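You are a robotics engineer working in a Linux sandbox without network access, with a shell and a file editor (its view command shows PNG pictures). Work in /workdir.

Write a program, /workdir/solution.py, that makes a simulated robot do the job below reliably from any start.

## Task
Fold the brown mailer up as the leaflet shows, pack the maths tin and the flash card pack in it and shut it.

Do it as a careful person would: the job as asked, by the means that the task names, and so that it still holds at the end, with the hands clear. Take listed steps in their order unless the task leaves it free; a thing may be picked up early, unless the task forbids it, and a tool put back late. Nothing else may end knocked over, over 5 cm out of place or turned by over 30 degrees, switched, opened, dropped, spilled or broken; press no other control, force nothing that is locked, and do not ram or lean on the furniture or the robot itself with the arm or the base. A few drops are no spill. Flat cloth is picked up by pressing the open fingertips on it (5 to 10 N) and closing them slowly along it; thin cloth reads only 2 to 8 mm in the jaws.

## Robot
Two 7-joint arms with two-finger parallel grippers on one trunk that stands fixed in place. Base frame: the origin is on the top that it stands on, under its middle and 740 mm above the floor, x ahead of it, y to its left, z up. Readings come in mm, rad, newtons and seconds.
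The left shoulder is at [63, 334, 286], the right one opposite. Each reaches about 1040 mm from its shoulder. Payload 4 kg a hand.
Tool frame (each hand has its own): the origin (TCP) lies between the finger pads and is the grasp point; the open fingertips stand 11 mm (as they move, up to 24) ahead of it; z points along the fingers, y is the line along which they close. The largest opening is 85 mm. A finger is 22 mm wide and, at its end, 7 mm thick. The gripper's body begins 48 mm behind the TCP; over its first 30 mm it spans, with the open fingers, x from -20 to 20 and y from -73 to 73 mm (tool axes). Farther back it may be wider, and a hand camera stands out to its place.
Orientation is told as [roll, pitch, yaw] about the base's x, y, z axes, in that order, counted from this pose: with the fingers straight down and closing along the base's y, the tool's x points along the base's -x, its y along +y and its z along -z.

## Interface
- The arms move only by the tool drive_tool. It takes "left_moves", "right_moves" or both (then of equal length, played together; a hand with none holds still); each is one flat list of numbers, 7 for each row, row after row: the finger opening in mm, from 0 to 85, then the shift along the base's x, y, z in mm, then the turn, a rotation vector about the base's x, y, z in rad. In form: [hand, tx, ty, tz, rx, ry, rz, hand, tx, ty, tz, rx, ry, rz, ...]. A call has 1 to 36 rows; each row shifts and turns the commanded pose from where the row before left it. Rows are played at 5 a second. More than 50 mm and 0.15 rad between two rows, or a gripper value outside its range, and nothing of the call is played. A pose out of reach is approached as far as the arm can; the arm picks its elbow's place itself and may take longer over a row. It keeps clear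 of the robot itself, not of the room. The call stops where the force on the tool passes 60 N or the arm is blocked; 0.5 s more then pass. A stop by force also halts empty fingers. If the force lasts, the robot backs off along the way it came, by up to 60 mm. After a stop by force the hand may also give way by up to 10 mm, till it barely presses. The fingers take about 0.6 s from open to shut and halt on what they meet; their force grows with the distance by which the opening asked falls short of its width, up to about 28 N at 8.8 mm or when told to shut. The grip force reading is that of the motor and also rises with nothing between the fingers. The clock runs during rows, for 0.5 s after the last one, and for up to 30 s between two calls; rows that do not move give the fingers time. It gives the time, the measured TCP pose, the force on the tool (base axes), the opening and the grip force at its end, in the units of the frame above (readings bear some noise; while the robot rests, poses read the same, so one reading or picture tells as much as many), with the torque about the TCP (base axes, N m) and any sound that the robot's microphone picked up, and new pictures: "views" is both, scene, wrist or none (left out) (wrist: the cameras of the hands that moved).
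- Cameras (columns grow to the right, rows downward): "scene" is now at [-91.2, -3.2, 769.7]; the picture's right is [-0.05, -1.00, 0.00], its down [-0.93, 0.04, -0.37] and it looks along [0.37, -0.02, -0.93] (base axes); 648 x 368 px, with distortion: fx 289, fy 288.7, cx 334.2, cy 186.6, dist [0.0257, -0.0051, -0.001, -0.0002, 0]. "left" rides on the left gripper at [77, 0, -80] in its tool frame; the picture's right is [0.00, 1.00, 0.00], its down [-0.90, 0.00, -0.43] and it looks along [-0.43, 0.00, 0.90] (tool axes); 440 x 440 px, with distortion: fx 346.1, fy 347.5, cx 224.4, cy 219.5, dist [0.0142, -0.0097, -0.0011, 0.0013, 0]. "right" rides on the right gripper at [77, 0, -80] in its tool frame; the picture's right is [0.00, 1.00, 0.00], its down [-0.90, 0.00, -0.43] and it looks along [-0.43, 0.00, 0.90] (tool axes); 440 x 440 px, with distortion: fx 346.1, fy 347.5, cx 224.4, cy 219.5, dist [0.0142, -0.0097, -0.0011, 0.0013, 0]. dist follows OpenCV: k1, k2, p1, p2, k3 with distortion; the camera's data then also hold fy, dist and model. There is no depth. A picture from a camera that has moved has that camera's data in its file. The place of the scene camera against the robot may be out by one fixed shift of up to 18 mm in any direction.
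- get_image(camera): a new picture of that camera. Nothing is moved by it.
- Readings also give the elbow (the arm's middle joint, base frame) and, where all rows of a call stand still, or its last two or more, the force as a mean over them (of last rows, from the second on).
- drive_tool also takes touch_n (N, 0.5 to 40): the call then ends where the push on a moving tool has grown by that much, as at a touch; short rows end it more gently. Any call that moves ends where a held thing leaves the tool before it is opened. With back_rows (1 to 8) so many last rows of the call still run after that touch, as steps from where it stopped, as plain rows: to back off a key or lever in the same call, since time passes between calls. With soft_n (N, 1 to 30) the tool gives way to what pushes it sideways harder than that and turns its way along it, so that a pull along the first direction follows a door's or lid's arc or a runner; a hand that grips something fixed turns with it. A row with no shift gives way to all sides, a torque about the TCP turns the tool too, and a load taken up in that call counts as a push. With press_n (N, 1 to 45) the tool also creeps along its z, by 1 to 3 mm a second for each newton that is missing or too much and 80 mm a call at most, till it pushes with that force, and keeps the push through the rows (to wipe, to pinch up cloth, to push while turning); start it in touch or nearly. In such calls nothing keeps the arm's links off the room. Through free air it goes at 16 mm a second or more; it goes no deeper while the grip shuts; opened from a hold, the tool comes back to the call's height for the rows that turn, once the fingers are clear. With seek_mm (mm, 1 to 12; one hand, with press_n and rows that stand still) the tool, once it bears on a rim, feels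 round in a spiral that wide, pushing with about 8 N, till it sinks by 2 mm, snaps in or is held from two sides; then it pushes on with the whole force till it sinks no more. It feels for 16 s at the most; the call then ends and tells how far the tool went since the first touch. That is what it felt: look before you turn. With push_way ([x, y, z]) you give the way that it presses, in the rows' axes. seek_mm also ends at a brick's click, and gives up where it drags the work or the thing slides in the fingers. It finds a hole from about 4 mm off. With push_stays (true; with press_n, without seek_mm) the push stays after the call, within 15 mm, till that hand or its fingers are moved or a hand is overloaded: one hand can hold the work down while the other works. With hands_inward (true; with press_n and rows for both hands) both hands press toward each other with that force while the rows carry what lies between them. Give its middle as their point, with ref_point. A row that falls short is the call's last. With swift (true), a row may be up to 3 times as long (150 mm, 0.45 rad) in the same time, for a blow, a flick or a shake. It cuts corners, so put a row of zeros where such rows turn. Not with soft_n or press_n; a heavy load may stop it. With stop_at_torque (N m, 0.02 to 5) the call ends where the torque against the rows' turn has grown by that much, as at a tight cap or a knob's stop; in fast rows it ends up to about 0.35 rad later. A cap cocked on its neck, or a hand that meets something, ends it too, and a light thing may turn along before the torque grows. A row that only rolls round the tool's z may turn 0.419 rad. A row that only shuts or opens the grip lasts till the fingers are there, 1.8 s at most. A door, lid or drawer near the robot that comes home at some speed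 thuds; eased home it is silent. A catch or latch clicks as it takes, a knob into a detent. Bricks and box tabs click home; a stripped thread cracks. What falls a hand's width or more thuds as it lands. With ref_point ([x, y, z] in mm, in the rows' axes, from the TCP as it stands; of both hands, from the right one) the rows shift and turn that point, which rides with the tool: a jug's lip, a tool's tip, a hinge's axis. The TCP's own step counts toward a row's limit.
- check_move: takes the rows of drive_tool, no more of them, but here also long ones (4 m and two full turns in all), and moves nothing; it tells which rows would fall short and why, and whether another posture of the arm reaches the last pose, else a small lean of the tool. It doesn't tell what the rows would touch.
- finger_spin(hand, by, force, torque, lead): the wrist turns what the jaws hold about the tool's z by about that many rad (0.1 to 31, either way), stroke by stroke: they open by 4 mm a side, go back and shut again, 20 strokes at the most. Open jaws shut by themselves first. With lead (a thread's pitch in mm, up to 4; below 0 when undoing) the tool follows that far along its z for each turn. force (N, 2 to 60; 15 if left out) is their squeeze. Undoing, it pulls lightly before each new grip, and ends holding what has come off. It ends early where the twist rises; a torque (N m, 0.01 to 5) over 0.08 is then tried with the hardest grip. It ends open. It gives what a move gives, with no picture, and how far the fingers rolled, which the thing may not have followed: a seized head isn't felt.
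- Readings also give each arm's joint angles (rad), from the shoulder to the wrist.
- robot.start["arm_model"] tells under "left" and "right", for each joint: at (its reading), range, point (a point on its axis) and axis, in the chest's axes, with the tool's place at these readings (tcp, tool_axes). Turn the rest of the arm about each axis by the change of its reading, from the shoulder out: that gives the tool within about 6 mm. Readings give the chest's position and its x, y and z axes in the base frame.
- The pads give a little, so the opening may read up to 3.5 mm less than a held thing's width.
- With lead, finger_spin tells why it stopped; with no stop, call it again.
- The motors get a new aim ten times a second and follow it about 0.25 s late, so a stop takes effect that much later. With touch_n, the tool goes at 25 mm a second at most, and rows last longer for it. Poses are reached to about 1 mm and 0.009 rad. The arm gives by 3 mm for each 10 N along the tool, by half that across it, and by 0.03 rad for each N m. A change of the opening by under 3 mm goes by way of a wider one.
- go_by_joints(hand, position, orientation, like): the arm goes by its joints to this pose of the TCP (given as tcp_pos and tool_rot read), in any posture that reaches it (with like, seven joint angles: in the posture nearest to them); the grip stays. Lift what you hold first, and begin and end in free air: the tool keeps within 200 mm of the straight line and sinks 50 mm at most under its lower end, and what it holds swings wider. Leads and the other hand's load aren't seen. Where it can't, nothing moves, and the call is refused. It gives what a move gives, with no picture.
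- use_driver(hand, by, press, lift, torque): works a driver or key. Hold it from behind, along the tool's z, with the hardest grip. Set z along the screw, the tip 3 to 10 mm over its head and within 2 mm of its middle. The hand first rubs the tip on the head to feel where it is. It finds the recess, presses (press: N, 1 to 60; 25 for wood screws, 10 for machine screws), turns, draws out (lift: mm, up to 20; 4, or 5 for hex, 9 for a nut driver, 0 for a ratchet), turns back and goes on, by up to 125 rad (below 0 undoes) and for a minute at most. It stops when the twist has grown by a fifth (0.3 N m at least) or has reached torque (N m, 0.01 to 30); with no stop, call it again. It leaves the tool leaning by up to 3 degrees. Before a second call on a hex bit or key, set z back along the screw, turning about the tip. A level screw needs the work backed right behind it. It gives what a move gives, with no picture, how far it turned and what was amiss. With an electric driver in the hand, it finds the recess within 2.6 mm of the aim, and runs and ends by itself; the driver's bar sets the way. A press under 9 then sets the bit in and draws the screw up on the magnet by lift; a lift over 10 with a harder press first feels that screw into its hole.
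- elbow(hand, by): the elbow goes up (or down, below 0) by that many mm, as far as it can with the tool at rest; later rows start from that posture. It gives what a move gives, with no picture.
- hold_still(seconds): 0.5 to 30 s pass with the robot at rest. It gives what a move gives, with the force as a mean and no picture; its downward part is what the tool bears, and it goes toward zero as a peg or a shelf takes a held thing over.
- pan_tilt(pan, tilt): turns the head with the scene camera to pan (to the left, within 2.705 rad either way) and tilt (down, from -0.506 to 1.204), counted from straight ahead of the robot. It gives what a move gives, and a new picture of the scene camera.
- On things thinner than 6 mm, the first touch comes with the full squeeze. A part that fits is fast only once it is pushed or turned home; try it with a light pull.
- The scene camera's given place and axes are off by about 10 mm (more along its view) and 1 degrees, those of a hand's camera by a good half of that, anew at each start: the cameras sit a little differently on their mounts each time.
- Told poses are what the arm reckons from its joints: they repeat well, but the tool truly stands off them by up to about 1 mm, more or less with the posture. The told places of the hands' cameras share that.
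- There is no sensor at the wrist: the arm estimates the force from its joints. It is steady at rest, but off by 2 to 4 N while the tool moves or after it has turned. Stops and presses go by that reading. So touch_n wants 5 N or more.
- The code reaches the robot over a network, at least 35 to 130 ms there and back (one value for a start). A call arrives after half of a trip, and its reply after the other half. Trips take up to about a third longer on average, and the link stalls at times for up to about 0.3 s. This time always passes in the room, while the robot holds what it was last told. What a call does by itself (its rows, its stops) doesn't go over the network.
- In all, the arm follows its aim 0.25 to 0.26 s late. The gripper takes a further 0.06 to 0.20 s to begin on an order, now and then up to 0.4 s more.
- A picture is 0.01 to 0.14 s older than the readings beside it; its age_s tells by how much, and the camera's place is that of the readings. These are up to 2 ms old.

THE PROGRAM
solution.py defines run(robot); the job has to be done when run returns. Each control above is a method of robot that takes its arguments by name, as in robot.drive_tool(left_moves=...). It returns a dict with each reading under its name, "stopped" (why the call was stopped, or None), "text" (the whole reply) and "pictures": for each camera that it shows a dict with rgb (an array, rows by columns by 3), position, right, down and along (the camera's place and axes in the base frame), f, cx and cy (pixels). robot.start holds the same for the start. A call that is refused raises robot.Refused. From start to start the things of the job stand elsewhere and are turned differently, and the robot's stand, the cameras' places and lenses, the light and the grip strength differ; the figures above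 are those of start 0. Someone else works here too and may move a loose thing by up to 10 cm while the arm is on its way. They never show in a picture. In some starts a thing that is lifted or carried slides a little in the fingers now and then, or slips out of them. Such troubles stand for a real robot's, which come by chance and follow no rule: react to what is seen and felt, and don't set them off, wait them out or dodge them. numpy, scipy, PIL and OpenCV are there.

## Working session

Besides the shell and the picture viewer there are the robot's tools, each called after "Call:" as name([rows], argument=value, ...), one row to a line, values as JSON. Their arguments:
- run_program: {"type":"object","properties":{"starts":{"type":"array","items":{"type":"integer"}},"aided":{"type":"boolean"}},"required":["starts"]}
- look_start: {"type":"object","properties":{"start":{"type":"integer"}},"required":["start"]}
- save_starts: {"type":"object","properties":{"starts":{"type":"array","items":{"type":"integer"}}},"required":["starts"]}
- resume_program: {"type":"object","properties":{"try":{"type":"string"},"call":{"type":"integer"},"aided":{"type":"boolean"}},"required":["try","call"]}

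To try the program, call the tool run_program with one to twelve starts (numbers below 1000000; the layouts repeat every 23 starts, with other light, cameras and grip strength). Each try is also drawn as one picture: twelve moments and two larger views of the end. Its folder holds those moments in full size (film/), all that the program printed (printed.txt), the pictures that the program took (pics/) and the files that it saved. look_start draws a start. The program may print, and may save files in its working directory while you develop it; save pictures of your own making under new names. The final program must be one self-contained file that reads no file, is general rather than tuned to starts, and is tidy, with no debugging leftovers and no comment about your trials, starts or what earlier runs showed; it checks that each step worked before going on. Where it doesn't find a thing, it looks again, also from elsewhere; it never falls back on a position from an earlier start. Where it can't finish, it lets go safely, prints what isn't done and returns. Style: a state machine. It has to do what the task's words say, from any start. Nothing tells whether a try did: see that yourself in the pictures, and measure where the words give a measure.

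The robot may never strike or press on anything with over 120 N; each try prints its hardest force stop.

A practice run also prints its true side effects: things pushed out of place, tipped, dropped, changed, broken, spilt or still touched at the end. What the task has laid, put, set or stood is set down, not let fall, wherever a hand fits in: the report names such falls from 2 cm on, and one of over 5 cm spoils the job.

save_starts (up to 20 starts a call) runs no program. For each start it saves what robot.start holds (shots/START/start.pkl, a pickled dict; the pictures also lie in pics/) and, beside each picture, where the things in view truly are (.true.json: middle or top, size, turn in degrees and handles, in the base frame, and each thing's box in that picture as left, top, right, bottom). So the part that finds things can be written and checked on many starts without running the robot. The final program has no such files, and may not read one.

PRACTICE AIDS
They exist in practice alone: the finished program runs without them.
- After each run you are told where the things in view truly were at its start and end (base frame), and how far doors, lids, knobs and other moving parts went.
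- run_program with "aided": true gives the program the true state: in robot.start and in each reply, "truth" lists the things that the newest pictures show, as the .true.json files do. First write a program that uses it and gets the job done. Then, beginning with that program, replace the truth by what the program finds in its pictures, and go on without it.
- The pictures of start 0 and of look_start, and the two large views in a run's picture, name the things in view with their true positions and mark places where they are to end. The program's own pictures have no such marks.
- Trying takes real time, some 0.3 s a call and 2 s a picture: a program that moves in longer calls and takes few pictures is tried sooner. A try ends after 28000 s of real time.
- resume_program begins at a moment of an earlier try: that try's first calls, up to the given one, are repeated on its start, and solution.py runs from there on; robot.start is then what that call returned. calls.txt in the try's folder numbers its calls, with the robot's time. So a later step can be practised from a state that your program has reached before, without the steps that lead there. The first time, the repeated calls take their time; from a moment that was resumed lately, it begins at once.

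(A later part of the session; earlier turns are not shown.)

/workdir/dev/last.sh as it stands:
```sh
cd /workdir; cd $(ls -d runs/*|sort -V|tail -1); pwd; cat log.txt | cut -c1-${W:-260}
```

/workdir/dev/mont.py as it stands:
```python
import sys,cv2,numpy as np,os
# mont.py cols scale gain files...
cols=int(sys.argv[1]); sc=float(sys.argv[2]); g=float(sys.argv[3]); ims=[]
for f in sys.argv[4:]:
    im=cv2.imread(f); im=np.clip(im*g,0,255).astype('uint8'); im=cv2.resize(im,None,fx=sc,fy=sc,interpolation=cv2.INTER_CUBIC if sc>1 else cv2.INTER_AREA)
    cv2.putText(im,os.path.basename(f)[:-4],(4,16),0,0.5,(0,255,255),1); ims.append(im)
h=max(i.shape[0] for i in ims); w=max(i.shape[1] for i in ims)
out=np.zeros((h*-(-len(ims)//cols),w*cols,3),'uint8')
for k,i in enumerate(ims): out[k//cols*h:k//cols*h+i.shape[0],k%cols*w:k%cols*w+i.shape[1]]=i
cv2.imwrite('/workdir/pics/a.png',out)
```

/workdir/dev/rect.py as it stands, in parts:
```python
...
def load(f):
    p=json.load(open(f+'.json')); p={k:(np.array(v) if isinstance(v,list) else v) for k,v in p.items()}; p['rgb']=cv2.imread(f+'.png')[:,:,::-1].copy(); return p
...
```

Call:
run_program(starts=[16], aided=true)

```text
start 16: the program ran to its end; ended at 112 s after 67 calls; force stops 0; side effects: none; picture: runs/015_start16/film.png
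truly, at the start (base frame, mm): brown mailer middle [171.0, 14.0, 2.0], turned 100.0 degrees; maths tin middle [202.0, -367.0, 9.0], turned -158.0 degrees; brown mailer inside top [167.0, 13.0, 3.0], turned 100.0 degrees; flash card pack middle [217.0, 353.0, 9.0], turned 176.0 degrees; brown mailer left front ear middle [290.0, -103.0, 2.0], turned to -0.0 degrees (shut 90.0, open 0.0); brown mailer left inner wall middle [207.0, -192.0, 2.0], turned to 0.0 degrees (shut 90.0, open 0.0); brown mailer left wall top middle [201.0, -159.0, 2.0], turned to 0.0 degrees (shut 90.0, open 0.0); brown mailer front wall middle [268.0, 30.0, 2.0], turned to 0.0 degrees (shut 90.0, open 0.0); brown mailer left outer wall middle [195.0, -124.0, 2.0], turned to 0.0 degrees (shut 90.0, open 0.0); brown mailer right front ear middle [244.0, 163.0, 2.0], turned to -0.0 degrees (shut 90.0, open 0.0); brown mailer right outer wall middle [147.0, 152.0, 2.0], turned to 0.0 degrees (shut 90.0, open 0.0); brown mailer right wall top middle [141.0, 186.0, 2.0], turned to 0.0 degrees (shut 90.0, open 0.0); brown mailer left back ear middle [99.0, -136.0, 2.0], turned to 0.0 degrees (shut 90.0, open 0.0); brown mailer right inner wall middle [136.0, 220.0, 2.0], turned to 0.0 degrees (shut 90.0, open 0.0)
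truly, at the end (base frame, mm): brown mailer middle [98.0, 4.0, 2.0], turned 98.0 degrees; maths tin middle [202.0, -367.0, 9.0], turned -158.0 degrees; flash card pack middle [217.0, 353.0, 9.0], turned 176.0 degrees; brown mailer left front ear middle [195.0, -117.0, 31.0], turned to -15.8 degrees (shut 90.0, open 0.0); brown mailer front wall middle [168.0, 14.0, 33.0], turned to 83.0 degrees (shut 90.0, open 0.0); brown mailer right front ear middle [156.0, 147.0, 31.0], turned to -15.7 degrees (shut 90.0, open 0.0); brown mailer left outer wall middle [118.0, -135.0, 2.0], turned to 0.0 degrees (shut 90.0, open 0.0); brown mailer left wall top middle [124.0, -169.0, 2.0], turned to 0.0 degrees (shut 90.0, open 0.0); brown mailer left inner wall middle [129.0, -203.0, 2.0], turned to -0.0 degrees (shut 90.0, open 0.0); brown mailer right outer wall middle [78.0, 142.0, 2.0], turned to 0.0 degrees (shut 90.0, open 0.0); brown mailer right wall top middle [72.0, 177.0, 2.0], turned to 0.0 degrees (shut 90.0, open 0.0); brown mailer back wall middle [1.0, -11.0, 2.0], turned to -0.0 degrees (shut 90.0, open 0.0); brown mailer left back ear middle [22.0, -144.0, 2.0], turned to 0.0 degrees (shut 90.0, open 0.0); brown mailer right inner wall middle [67.0, 211.0, 2.0], turned to 0.0 degrees (shut 90.0, open 0.0); brown mailer right back ear middle [-17.0, 123.0, 2.0], turned to 0.0 degrees (shut 90.0, open 0.0); brown mailer lid middle [-94.0, -25.0, 2.0], turned to 0.0 degrees (shut 90.0, open 0.0)
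truly, parts that move: brown mailer left front ear turns from 90 (shut) to 0 (open) degrees: -0 at the start, -35.8 to -0 on the way, -15.8 at the end; brown mailer left inner wall turns from 90 (shut) to 0 (open) degrees: 0 at the start, 0 to 0 on the way, -0 at the end; brown mailer left wall top turns from 90 (shut) to 0 (open) degrees: 0 at the start, 0 to 0 on the way, 0 at the end; brown mailer front wall turns from 90 (shut) to 0 (open) degrees: 0 at the start, 0 to 149.4 on the way, 83 at the end; brown mailer left outer wall turns from 90 (shut) to 0 (open) degrees: 0 at the start, 0 to 0.1 on the way, 0 at the end; brown mailer right front ear turns from 90 (shut) to 0 (open) degrees: -0 at the start, -35.8 to -0 on the way, -15.7 at the end; brown mailer right outer wall turns from 90 (shut) to 0 (open) degrees: 0 at the start, 0 to 0 on the way, 0 at the end; brown mailer right wall top turns from 90 (shut) to 0 (open) degrees: 0 at the start, 0 to 0 on the way, 0 at the end
```

```bash
W=200 . /workdir/dev/last.sh | tail -n +9; cd /workdir; cd $(ls -d runs/*|tail -1); python3 /workdir/dev/mont.py 4 .7 1.3 $(ls pics/*.png | tail -n 9)
```

```text
35 err [ 4.4 -1.  -0.1] F [12.5 -2.   0.3] 31.1 0 [170.0, 13.0, 2.0]
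100 err [ 2.  -0.7  1.3] F [ 9.7 -0.2  5.8] 97.3 0 [170.0, 13.0, 2.0]
150 err [ 0.9 -0.3  5. ] F [ 6.3 -1.2 14. ] 139.7 0 [170.0, 13.0, 2.0]
12 err [1.5 0.3 8.3] F [ 8.9 -0.3 20.6] 148.2 0 [170.0, 13.0, 2.0]
15  t=33.7 r p [222.   21.8  59.5] err [-55.4 -10.6  -7.4] 0.4d F [6.8 1.4 4.4] w 59.9 q [ 0.7  0.8 -0.3  1.7 -0.1  1.  -0.7] stopped in row 6 (right hand): the held thing left the tool; the commanded
free err [0. 0. 0.] F [6.9 0.2 4.4] 125.0 0 [168.0, 12.0, 2.0]
16    LOOK ('scene',) [168.0, 12.0, 2.0] 100.0 0  {'fw': 125.0, 'lfe': -12.9, 'rfe': -12.9}
8 err [0.8 0.6 7.2] F [ 7.1 -1.9 22.8] 149.4 0 [163.0, 11.0, 2.0]
19  t=39.4 r p [217.9  21.9  50. ] err [-59.5 -10.5 -16.9] 0.2d F [5.8 2.2 4. ] w 59.9 q [ 0.7  0.8 -0.3  1.8 -0.1  0.9 -0.7] stopped in row 5 (right hand): the held thing left the tool; the commanded
free err [0. 0. 0.] F [6.1 1.2 4. ] 126.5 0 [159.0, 11.0, 2.0]
20    LOOK ('scene',) [159.0, 11.0, 2.0] 100.0 0  {'fw': 126.5, 'lfe': -15.8, 'rfe': -15.8}
8 err [-0.4 -0.3 -1. ] F [ 6.1 -0.5  3.4] 85.6 0 [122.0, 4.0, 2.0]
free err [-0.1 -0.1 -1.1] F [5.3 1.5 4.7] 83.0 0 [122.0, 4.0, 2.0]
24    LOOK ('scene',) [122.0, 4.0, 2.0] 100.0 0  {'fw': 83.0, 'lfe': -15.8, 'rfe': -15.7}
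6 err [-0.6 -0.2 -1.1] F [ 6.6 -0.1  2.7] 83.0 0 [122.0, 4.0, 2.0]
free err [ 0.  -0.3 -0.4] F [ 6.9 -1.   3.2] 83.0 0 [122.0, 4.0, 2.0]
28    LOOK ('scene',) [122.0, 4.0, 2.0] 100.0 0  {'fw': 83.0, 'lfe': -15.8, 'rfe': -15.7}
32 pinch t=89.0 r p [250.4 -54.   58.1] err [-0.5 -0.4 -0.7] 0.2d F [2.6 2.3 2.1] w 0.0 q [ 0.6  0.6 -0.5  2.2  0.6  0.5  0.2] 
33    LOOK ('scene',) [122.0, 4.0, 2.0] 100.0 0  {'fw': 83.0, 'lfe': -15.8, 'rfe': -15.7}
34 out t=92.1 r p [330.2 -20.6 208. ] err [ 0.2 -0.6 -0.8] 0.2d F [ 1.7 -0.2  0.7] w 0.0 q [ 0.2  0.5 -1.   1.8  0.5  1.1  1.2] 
35    LOOK ('scene',) [122.0, 4.0, 2.0] 100.0 0  {'fw': 83.0, 'lfe': -15.8, 'rfe': -15.7}
36 in t=94.7 r p [189.9 -20.8 207.9] err [-0.1 -0.8 -0.9] 0.2d F [2.7 1.9 2. ] w 0.0 q [ 0.3  0.4 -1.1  2.   0.4  1.   0.9] 
37    LOOK ('scene',) [122.0, 4.0, 2.0] 100.0 0  {'fw': 83.0, 'lfe': -15.8, 'rfe': -15.7}
38 through t=97.9 r p [190.3 -20.4 208.2] err [ 0.3 -0.4 -0.6] 0.3d F [ 1.7 -1.4  2.8] w 0.0 q [ 0.2  0.5 -1.2  2.   0.5  1.1  1.4] 
40    LOOK ('scene', 'right') [122.0, 4.0, 2.0] 100.0 0  {'fw': 83.0, 'lfe': -15.8, 'rfe': -15.7}
42 out t=103.1 r p [329.6 -20.1  57.6] err [-0.4 -0.1 -1.2] 0.3d F [2.2 0.4 2.8] w 0.0 q [ 0.4  0.8 -0.8  1.9  0.8  0.8  1. ] 
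43    LOOK ('scene',) [122.0, 4.0, 2.0] 100.0 0  {'fw': 83.0, 'lfe': -15.8, 'rfe': -15.7}
44 in t=105.7 r p [190.  -20.9  58.4] err [ 0.  -0.9 -0.4] 0.0d F [1.7 0.7 3.4] w 0.0 q [ 0.7  0.6 -0.7  2.2  0.8  0.6  0.6] 
45    LOOK ('scene',) [99.0, 4.0, 2.0] 99.0 0  {'fw': 85.1, 'lfe': -15.8, 'rfe': -15.7}
46 through t=108.9 r p [190.5 -20.9  58.4] err [ 0.5 -0.9 -0.4] 0.3d F [1.4 1.1 3.2] w 0.0 q [ 0.6  0.7 -0.9  2.2  0.9  0.7  1. ] 
48    LOOK ('scene', 'right') [98.0, 4.0, 2.0] 98.0 0  {'fw': 83.0, 'lfe': -15.8, 'rfe': -15.7}
```

View /workdir/pics/a.png

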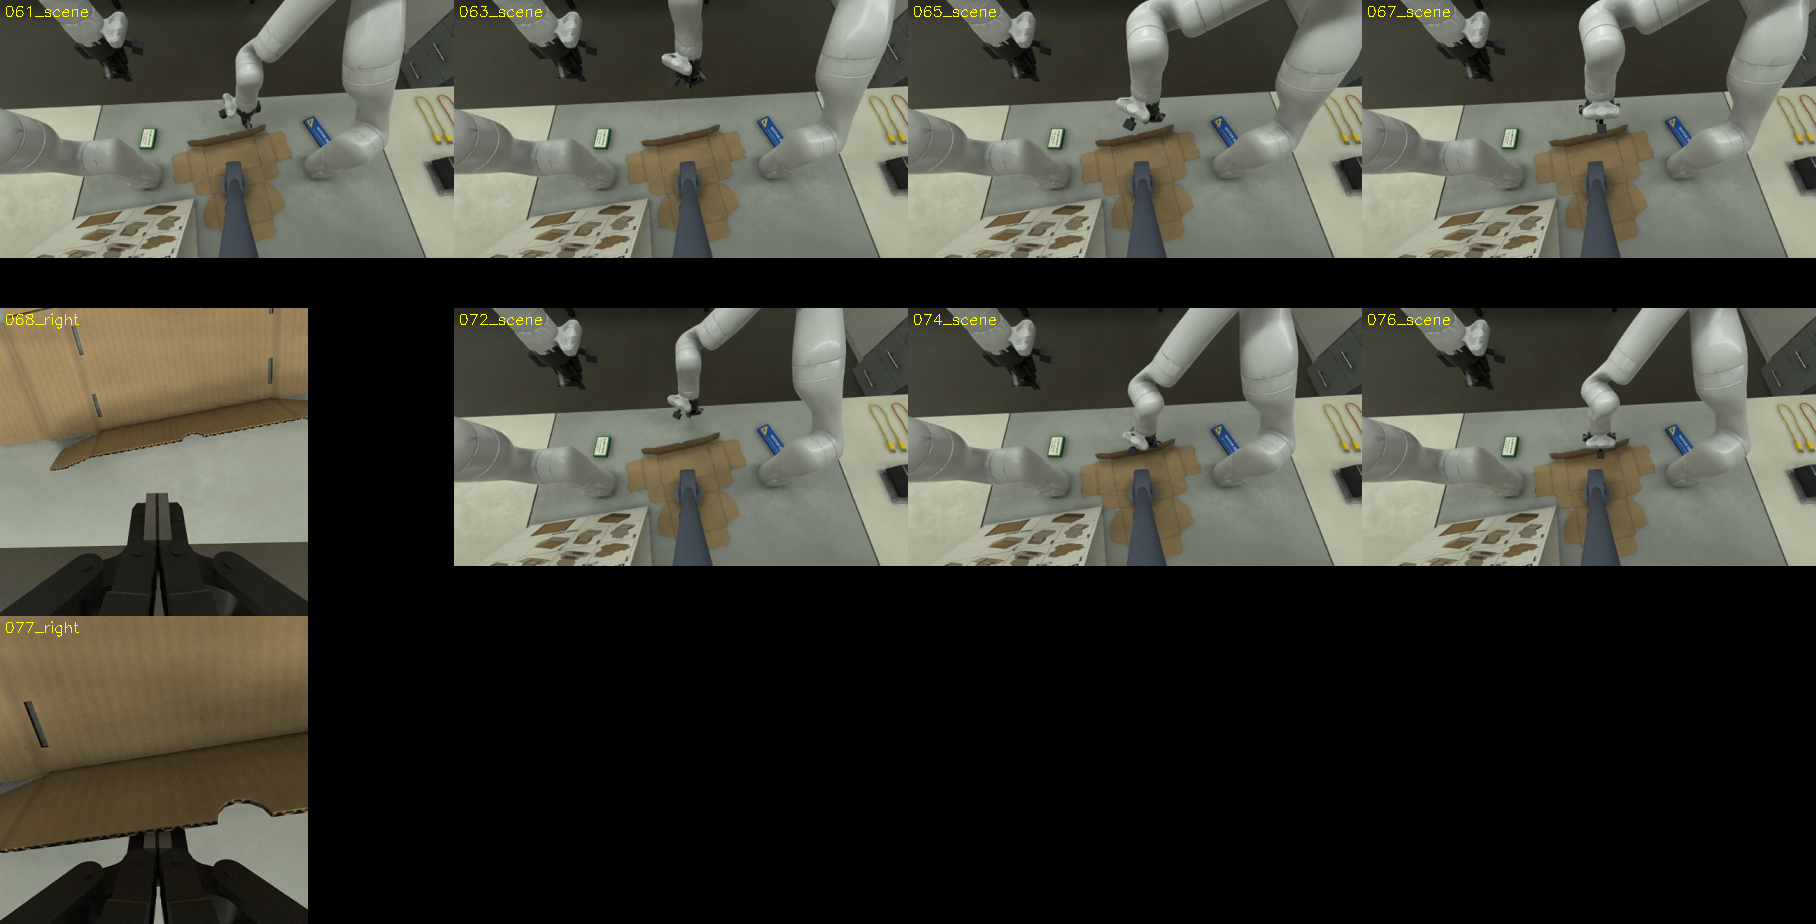

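```bash
cd /workdir; ls; ls dev runs; cat dev/lib0.py; cat dev/last.sh; cat dev/mont.py; cat dev/rect.py
```

```text
dev
pics
runs
shots
solution.py
start0
dev:
last.sh
lib0.py
mont.py
rect.py
top.py

runs:
003_start0
004_start9
005_start4
006_start4
007_start4
008_start4
009_start16
010_start16
011_start16
012_start16
013_start16
014_start16
015_start16
import numpy as np, cv2, pickle
from scipy.spatial.transform import Rotation as Rot
R0=np.diag([-1.,1.,-1.])
def rot_of(rpy): return Rot.from_euler('xyz',rpy).as_matrix()@R0
def rpy_of(R): return Rot.from_matrix(R@R0).as_euler('xyz')
def unit(v): v=np.array(v,float); return v/np.linalg.norm(v)
def look_pose(cam,target,up):
    al=unit(np.array(target,float)-cam); dn=-np.array(up,float); dn=unit(dn-al*(dn@al)); rt=np.cross(dn,al)
    C=np.array([[0,1,0],[-.9025,0,-.4307],[-.4307,0,.9025]]).T
    R=np.array([rt,dn,al]).T@C.T
    return np.array(cam)-R@[77,0,-80],R
def project(pic,P):
    d=np.asarray(P,float)-np.asarray(pic['position']); z=d@pic['along']; x=d@pic['right']/z; y=d@pic['down']/z
    k1,k2,p1,p2,k3=pic['dist']; r2=np.minimum(x*x+y*y,4); k=1+r2*(k1+r2*(k2+r2*k3))
    return np.stack([pic['cx']+pic['f']*(x*k+2*p1*x*y+p2*(r2+2*x*x)),pic['cy']+pic['fy']*(y*k+p1*(r2+2*y*y)+2*p2*x*y)],-1)+np.where(z>0,0,1e5)[...,None]
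np.set_printoptions(precision=1,suppress=True,linewidth=200)
def log(*a):
    with open('log.txt','a') as f: print(*a,file=f)
def frame(z,x):
    z=unit(z); x=np.array(x,float); x=unit(x-z*(x@z)); return np.array([x,np.cross(z,x),z]).T
def Rv(axis,deg): return Rot.from_rotvec(unit(axis)*np.radians(deg)).as_matrix()
def down(head): return frame([0,0,-1],[np.cos(np.radians(head)),np.sin(np.radians(head)),0])
class Pose:
    def __init__(s,p,R,w): s.p=np.array(p,float); s.R=R; s.w=float(w)
    def moved(s,d): return Pose(s.p+d,s.R,s.w)
    def grip(s,w): return Pose(s.p,s.R,w)
    def at(s,z): return Pose([s.p[0],s.p[1],z],s.R,s.w)
def turn(a,b): return Rot.from_matrix(b.R@a.R.T).as_rotvec()
def blend(a,b,t): return Pose(a.p+(b.p-a.p)*t,Rot.from_rotvec(turn(a,b)*t).as_matrix()@a.R,a.w+(b.w-a.w)*t)
def nrows(a,b,step,ang): return int(max(1,np.ceil(np.linalg.norm(b.p-a.p)/step),np.ceil(np.linalg.norm(turn(a,b))/ang),np.ceil(abs(a.w-b.w)/30)))
class Rig:
    def __init__(s,robot):
        s.robot=robot; s.r=robot.start; s.cmd={}; s.truth={}; s.sync(); s.n=0; s.note(s.r)
    def meas(s,h): return Pose(s.r[h+'_tcp_pos'],rot_of(s.r[h+'_tool_rot']),min(85,max(0,s.r[h+'_width'])))
    def sync(s,hands=('left','right')):
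        for h in hands:
            m=s.meas(h); s.cmd[h]=m.grip(s.cmd[h].w) if h in s.cmd else m
    def note(s,r):
        s.seen=[]
        for t in r.get('truth') or []:
            n=t['name'].replace('brown mailer ',''); s.truth[n]=t; s.seen.append(n)
    def F(s,h): return np.array(s.r[h+'_contact_force'])
    def status(s,tag,hands=('left','right')):
        for h in hands:
            m=s.meas(h); log(f"{s.n} {tag} t={s.r['clock']} {h[0]} p",m.p,'err',m.p-s.cmd[h].p,'%.1fd'%np.degrees(np.linalg.norm(turn(m,s.cmd[h]))),'F',s.F(h),'w',s.r[h+'_width'],'q',np.array(s.r[h+'_joint angles']),(s.r['stopped'] or '')[:110])
        ex=[l for l in s.r['text'].split('\n') if 'short' in l or not l.startswith(('left','right','stop','clock','chest','head','pictures'))]
        if ex: log('   >>',ex)
    def go(s,left=None,right=None,step=40,ang=0.14,rest=0,tag='',**o):
        ways={h:(w if isinstance(w,list) else [w]) for h,w in (('left',left),('right',right)) if w is not None}
        rows={h:[s.cmd[h]] for h in ways}
        for k in range(max(map(len,ways.values()))):
            leg={h:(rows[h][-1],w[min(k,len(w)-1)]) for h,w in ways.items()}
            n=max(nrows(a,b,step,ang) for a,b in leg.values())
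            for h,(a,b) in leg.items(): rows[h]+=[blend(a,b,(i+1)/n) for i in range(n)]
        for h in rows: rows[h]+=[rows[h][-1]]*rest
        N=len(rows[h])-1
        for i in range(0,N,36):
            mv={}
            for h,r in rows.items():
                r=r[i:i+37]; mv[h+'_moves']=[float(x) for a,b in zip(r,r[1:]) for x in (b.w,*(b.p-a.p),*turn(a,b))]; s.cmd[h]=r[-1]
            s.r=s.robot.drive_tool(**mv,**o); s.n+=1
            if tag or s.r['stopped'] or 'short' in s.r['text'] or 'sound' in s.r['text']: s.status(tag,ways)
            if s.r['stopped'] or 'short' in s.r['text']: s.sync(ways); break
        if 'press_n' in o: s.sync(ways)
        return s.r['stopped']
    def look(s,*cams):
        out=[];seen=[]
        for c in cams:
            r=s.robot.get_image(camera=c); s.n+=1; s.note(r); out.append(r['pictures'][c]); seen+=s.seen
        m=s.truth.get('brown mailer')
        if m: log(s.n,'   LOOK',cams,m['centre'],m['yaw'],m['tilt'],'' if 'brown mailer' in seen else '(old)',{''.join(w[0] for w in n.split()):s.truth[n]['now'] for n in sorted(set(seen)) if abs(s.truth[n].get('now',0))>.25})
        return out
def reach(w): return 23.8+57.15*(np.sqrt(1-(w/114.3-0.11)**2)-0.994)
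class Box:
    def __init__(s,x,y,yaw): s.o=np.array([x,y,0.]); s.yaw=yaw; s.R=Rv([0,0,1],yaw)
    def pt(s,p): return s.o+s.R@np.array(p,float)
    def tip(s,p,R,w,off=(0,0,0)):
        R=s.R@R; return Pose(s.pt(p)-R@(np.array(off,float)+[0,0,reach(w)]),R,w)
def lean(head,toward,deg):
    t=np.radians(toward); return Rv([-np.sin(t),np.cos(t),0],deg)@down(head)
cd /workdir; cd $(ls -d runs/*|sort -V|tail -1); pwd; cat log.txt | cut -c1-${W:-260}
import sys,cv2,numpy as np,os
# mont.py cols scale gain files...
cols=int(sys.argv[1]); sc=float(sys.argv[2]); g=float(sys.argv[3]); ims=[]
for f in sys.argv[4:]:
    im=cv2.imread(f); im=np.clip(im*g,0,255).astype('uint8'); im=cv2.resize(im,None,fx=sc,fy=sc,interpolation=cv2.INTER_CUBIC if sc>1 else cv2.INTER_AREA)
    cv2.putText(im,os.path.basename(f)[:-4],(4,16),0,0.5,(0,255,255),1); ims.append(im)
h=max(i.shape[0] for i in ims); w=max(i.shape[1] for i in ims)
out=np.zeros((h*-(-len(ims)//cols),w*cols,3),'uint8')
for k,i in enumerate(ims): out[k//cols*h:k//cols*h+i.shape[0],k%cols*w:k%cols*w+i.shape[1]]=i
cv2.imwrite('/workdir/pics/a.png',out)
from lib0 import *
import json
def load(f):
    p=json.load(open(f+'.json')); p={k:(np.array(v) if isinstance(v,list) else v) for k,v in p.items()}; p['rgb']=cv2.imread(f+'.png')[:,:,::-1].copy(); return p
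if __name__=='__main__':
    k=3.; U,V=np.meshgrid(np.arange(140,-335,-1/k),np.arange(255,-20,-1/k),indexing='ij'); a=np.radians(-12)
    P=np.stack([196+U*np.cos(a)-V*np.sin(a),-13+U*np.sin(a)+V*np.cos(a),0*U+3],-1); ims=[]
    for n in ('003','011'):
        p=load(f'/workdir/runs/005_start4/pics/{n}_right'); uv=project(p,P).astype('f4')
        im=cv2.remap(p['rgb'],uv[...,0],uv[...,1],2)[:,:,::-1].copy(); o=im.copy()
        for u in range(-320,140,20): cv2.line(o,(0,int((140-u)*k)),(900,int((140-u)*k)),(255,0,0)); cv2.putText(im,str(u),(0,int((140-u)*k)),0,.4,(0,0,0))
        for v in range(0,255,20): cv2.line(o,(int((255-v)*k),0),(int((255-v)*k),1500),(255,0,0)); cv2.putText(im,str(v),(int((255-v)*k),10),0,.4,(0,0,255))
        ims.append(cv2.addWeighted(im,.8,o,.2,0))
    cv2.imwrite('/workdir/pics/a.png',np.hstack(ims))
```

```bash
cd /workdir; sed -n '/^def run/,$p' solution.py; ls shots/0 shots/0/pics; cat shots/0/pics/*scene.true.json | head -c 5000
```

```text
def run(robot):
    g=Rig(robot); B=Box(171,13.6,10)
    g.go(left=[Pose([400,250,300],down(-90),85),Pose([400,250,300],down(-120),85)],right=[Pose([400,-200,300],down(90),85),Pose([380,-100,100],down(10),85)])
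    H=lambda z:B.tip([-25,0,z],lean(180,150,6),0)
    g.go(left=[H(100),H(10)]); g.go(left=H(-7),step=4,rest=2,tag='hold')
    def show(tag):
        g.note(robot.get_image(camera='right'))
        m=g.meas('right')
        log(tag,'err',B.R.T@(m.p-g.cmd['right'].p),'F',B.R.T@g.F('right'),g.truth['front wall']['now'],g.truth['brown mailer']['tilt'],g.truth['brown mailer']['centre']); return g.truth['front wall']['now']
    w=60
    def P(f,u,z,yaw,roll,ln,d=0):
        R=Rv([0,0,1],yaw)@Rv([0,1,0],ln)@Rv([1,0,0],roll)@down(0)
        return B.tip([66.5+u,f*33.5,z],R,w,(-11,-f*33.5,-d))
    g.go(right=[P(1,72,30,4,-1,0),P(1,72,5,4,-1,0)]); g.go(right=[P(1,68,-.5,4,-1,0),P(1,58,-.5,4,-1,0)],step=3,rest=1); show('push')
    g.go(right=P(1,57.5,8,4,6,0),step=2,ang=.03); show('lift')
    g.go(right=[P(1,57.5,8,0,6,0),P(-1,57.5,8,-4,6,0,7)],step=2,ang=.03); show('swap')
    for a,ln,r in ((12,15,58),(17,30,59),(25,35,60),(35,35,60)):
        g.go(right=P(-1,r*np.cos(np.radians(a)),r*np.sin(np.radians(a)),-4 if a<20 else 0,6 if a<20 else 0,ln,7),step=3,ang=.06); n=show(a)
    if n<15: return
    def arc(a,r): a=np.radians(a); return P(1,r*np.cos(a),r*np.sin(a)+1.5,0,0,35)

    g.go(right=[arc(a,52) for a in np.linspace(30,100,8)],step=6); show(100)
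    g.go(left=[H(20),B.tip([-25,70,20],lean(180,120,10),0),B.tip([-25,70,-3],lean(180,120,10),0)],step=10,tag='h') if 0 else 0
    def top(u,z,ln=25): return B.tip([u,0,z],lean(0,0,ln),w,(11,0,0))
    g.go(right=[arc(120,50),top(50,35),top(45,22)],step=6,rest=2); show(150)
    for z,t in ((12,0),(8,0),(8,20),(6,0)):
        g.go(right=[top(45,22),top(40,z)],step=6,rest=2); show(z)
        if t: robot.hold_still(seconds=t)
        g.go(right=[top(45,22),top(55,40),top(75,45),top(110,45)],step=8); show('free'); g.look('scene')
        g.go(right=[top(75,45),top(55,40)],step=8)
    g.go(right=[top(75,45),top(110,45),top(110,100)],step=8); g.go(left=[H(100),Pose([300,300,300],down(-90),0)])
    G=lambda z,w:B.tip([67,-80,z],down(90),w)
    g.go(right=[G(100,50),G(35,50),G(35,0)],rest=3,tag='pinch'); g.look('scene')
    p=g.cmd['right']
    for dz in (150,0):
        q=Pose([330,-20,p.p[2]+dz],Rv([0,0,1],45)@p.R,0)
        g.go(right=[q],step=15,ang=.08,tag='out'); g.look('scene')
        q=q.moved([-140,0,0]); g.go(right=[q],step=15,tag='in'); g.look('scene')
        q=Pose(q.p,Rv([0,0,1],80)@p.R,0); g.go(right=[q],ang=.05,tag='through'); g.look('scene','right')
        g.go(right=q.moved([140,0,0]),step=15)
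shots/0:
pics
start.pkl

shots/0/pics:
000_left.json
000_left.png
000_left.true.json
000_right.json
000_right.png
000_right.true.json
000_scene.json
000_scene.png
000_scene.true.json
{"time_s": 0.0, "things": [{"name": "brown mailer", "centre": [183.0, -128.0, 2.0], "size": [216.0, 133.0, 3.0], "yaw": 122.0, "tilt": 0, "foot_top_z": [0.0, 3.0], "box": [319, 161, 408, 239]}, {"name": "maths tin", "centre": [247.0, -449.0, 9.0], "size": [150.0, 54.0, 17.0], "yaw": -152.0, "tilt": 0, "foot_top_z": [0.0, 17.0], "box": [448, 147, 489, 187]}, {"name": "brown mailer inside", "top": [179.0, -130.0, 3.0], "size": [172.0, 106.0], "yaw": 122.0}, {"name": "flash card pack", "centre": [71.0, 168.0, 9.0], "size": [90.0, 56.0, 18.0], "yaw": 109.0, "tilt": 0, "foot_top_z": [0.0, 18.0], "box": [235, 225, 276, 258]}, {"name": "brown mailer left front ear", "centre": [336.0, -191.0, 2.0], "handles": [[346.0, -214.0, 2.0]], "moves": "turns", "axis": [-0.85, -0.53, 0.0], "pivot": [322.0, -165.0, 2.0], "now": -0.0, "shut_open": [90.0, 0.0], "box": [367, 139, 394, 160]}, {"name": "brown mailer front wall", "centre": [266.0, -76.0, 2.0], "moves": "turns", "axis": [0.53, -0.85, 0.0], "pivot": [239.0, -93.0, 2.0], "now": 0.0, "shut_open": [90.0, 0.0], "box": [307, 146, 379, 199]}, {"name": "brown mailer left inner wall", "centre": [293.0, -305.0, 2.0], "handles": [[306.0, -325.0, 2.0]], "moves": "turns", "axis": [-0.85, -0.53, 0.0], "pivot": [277.0, -279.0, 2.0], "now": 0.0, "shut_open": [90.0, 0.0], "box": [398, 140, 442, 182]}]}
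```

View /workdir/start0/pics/000_scene.png

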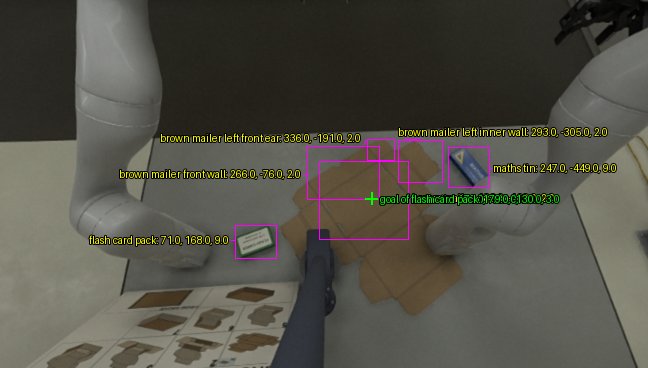

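```bash
cd /workdir; ls pics runs/003_start0/pics runs/004_start9/pics; cat dev/top.py; python3 - <<'E'
import json,pickle
for s in range(23):
    T={}
    for c in ('scene','left','right'):
        for t in json.load(open(f'shots/{s}/pics/000_{c}.true.json'))['things']: T[t['name']]=t
    st=pickle.load(open(f'shots/{s}/start.pkl','rb'))
    f=lambda n:(T[n]['centre'][:2],T[n]['yaw']) if n in T else None
    print(s,f('brown mailer'),f('maths tin'),f('flash card pack'),[round(x) for x in st['left_tcp_pos']],[round(x) for x in st['right_tcp_pos']])
E
```

```text
pics:
a.png
m0.png
m1.png

runs/003_start0/pics:
000_left.json
000_left.png
000_right.json
000_right.png
000_scene.json
000_scene.png

runs/004_start9/pics:
000_left.json
000_left.png
000_right.json
000_right.png
000_scene.json
000_scene.png
005_right.json
005_right.png
007_right.json
007_right.png
009_right.json
009_right.png
012_right.json
012_right.png
from lib0 import *
ims=[]
X,Y=np.meshgrid(np.arange(500,-300,-3.),np.arange(650,-650,-3.),indexing='ij')
for s in range(23):
    p=pickle.load(open(f'/workdir/shots/{s}/start.pkl','rb'))['pictures']['scene']
    uv=project(p,np.stack([X,Y,0*X],-1)).astype('f4')
    im=np.clip(cv2.remap(p['rgb'],uv[...,0],uv[...,1],1)[:,:,::-1]*1.5,0,255).astype('uint8').copy()
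    for x in (0,300,400): cv2.line(im,(0,(500-x)//3),(500,(500-x)//3),(0,0,200))
    cv2.putText(im,str(s),(5,20),0,0.7,(0,255,255),2); ims.append(im)
ims.append(im*0)
cv2.imwrite('/workdir/pics/a.png',np.vstack([np.hstack(ims[4*i:4*i+4]) for i in range(6)]))
0 ([183.0, -128.0], 122.0) ([247.0, -449.0], -152.0) ([71.0, 168.0], 109.0) [542, -39, 326] [430, -597, 292]
1 ([222.0, -74.0], 107.0) ([261.0, -404.0], -168.0) ([247.0, 367.0], 128.0) [449, 97, 275] [470, -273, 300]
2 ([272.0, 168.0], 78.0) ([133.0, -154.0], 113.0) ([221.0, 508.0], 16.0) [394, 451, 337] [375, 32, 310]
3 ([257.0, 50.0], 107.0) ([205.0, -326.0], -59.0) ([205.0, 343.0], 14.0) [443, 317, 314] [535, -98, 237]
4 ([196.0, -13.0], 78.0) ([194.0, -336.0], -101.0) ([193.0, 400.0], -164.0) [473, 267, 322] [500, -212, 299]
5 ([256.0, 94.0], 65.0) ([249.0, -200.0], -146.0) ([255.0, 473.0], -67.0) [470, 490, 269] [375, -25, 329]
6 ([211.0, 50.0], 96.0) ([217.0, -380.0], 85.0) ([216.0, 397.0], -144.0) [477, 261, 284] [446, -112, 239]
7 ([158.0, 3.0], 106.0) ([240.0, -347.0], 147.0) ([207.0, 407.0], -49.0) [460, 290, 283] [500, -214, 288]
8 ([257.0, -74.0], 87.0) ([307.0, -410.0], 103.0) ([168.0, 232.0], 145.0) [459, 16, 232] [375, -265, 334]
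9 ([167.0, -82.0], 101.0) ([177.0, -522.0], 64.0) ([74.0, 208.0], -142.0) [540, -59, 308] [62, -677, 334]
10 ([147.0, 118.0], 81.0) ([7.0, -119.0], 150.0) ([218.0, 460.0], -151.0) [495, 554, 240] [376, 5, 263]
11 ([140.0, 35.0], 85.0) ([235.0, -346.0], 144.0) ([189.0, 441.0], -34.0) [188, 782, 249] [456, -55, 277]
12 ([277.0, 90.0], 107.0) ([68.0, -205.0], 10.0) ([339.0, 395.0], 94.0) [434, 412, 297] [376, -1, 231]
13 ([202.0, 140.0], 68.0) ([118.0, -191.0], -135.0) ([313.0, 550.0], -28.0) [400, 484, 288] [373, 46, 244]
14 ([205.0, 183.0], 80.0) ([174.0, -182.0], -56.0) ([229.0, 561.0], 25.0) [209, 782, 282] [374, 43, 289]
15 ([234.0, 136.0], 73.0) ([150.0, -188.0], 54.0) ([174.0, 518.0], -172.0) [62, 677, 335] [453, 79, 302]
16 ([171.0, 14.0], 100.0) ([202.0, -367.0], -158.0) ([217.0, 353.0], 176.0) [421, 185, 338] [437, -143, 287]
17 ([199.0, 106.0], 112.0) ([172.0, -207.0], -49.0) ([20.0, 466.0], 25.0) [415, 627, 303] [372, 57, 279]
18 ([162.0, 145.0], 101.0) ([93.0, -162.0], 15.0) ([203.0, 611.0], -95.0) [167, 662, 319] [376, 27, 243]
19 ([191.0, 99.0], 113.0) ([40.0, -178.0], -178.0) ([227.0, 430.0], 7.0) [536, 565, 236] [372, 54, 292]
20 ([219.0, -6.0], 114.0) ([195.0, -356.0], -128.0) ([234.0, 364.0], 91.0) [432, 159, 331] [487, -242, 234]
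21 ([236.0, -24.0], 117.0) ([250.0, -328.0], 180.0) ([307.0, 299.0], 122.0) [431, 159, 320] [549, -307, 247]
22 ([154.0, 121.0], 87.0) ([179.0, -219.0], 36.0) ([201.0, 528.0], -179.0) [64, 802, 244] [370, 67, 338]
```

```bash
cd /workdir/dev; python3 top.py
```

```text
(no output)
```

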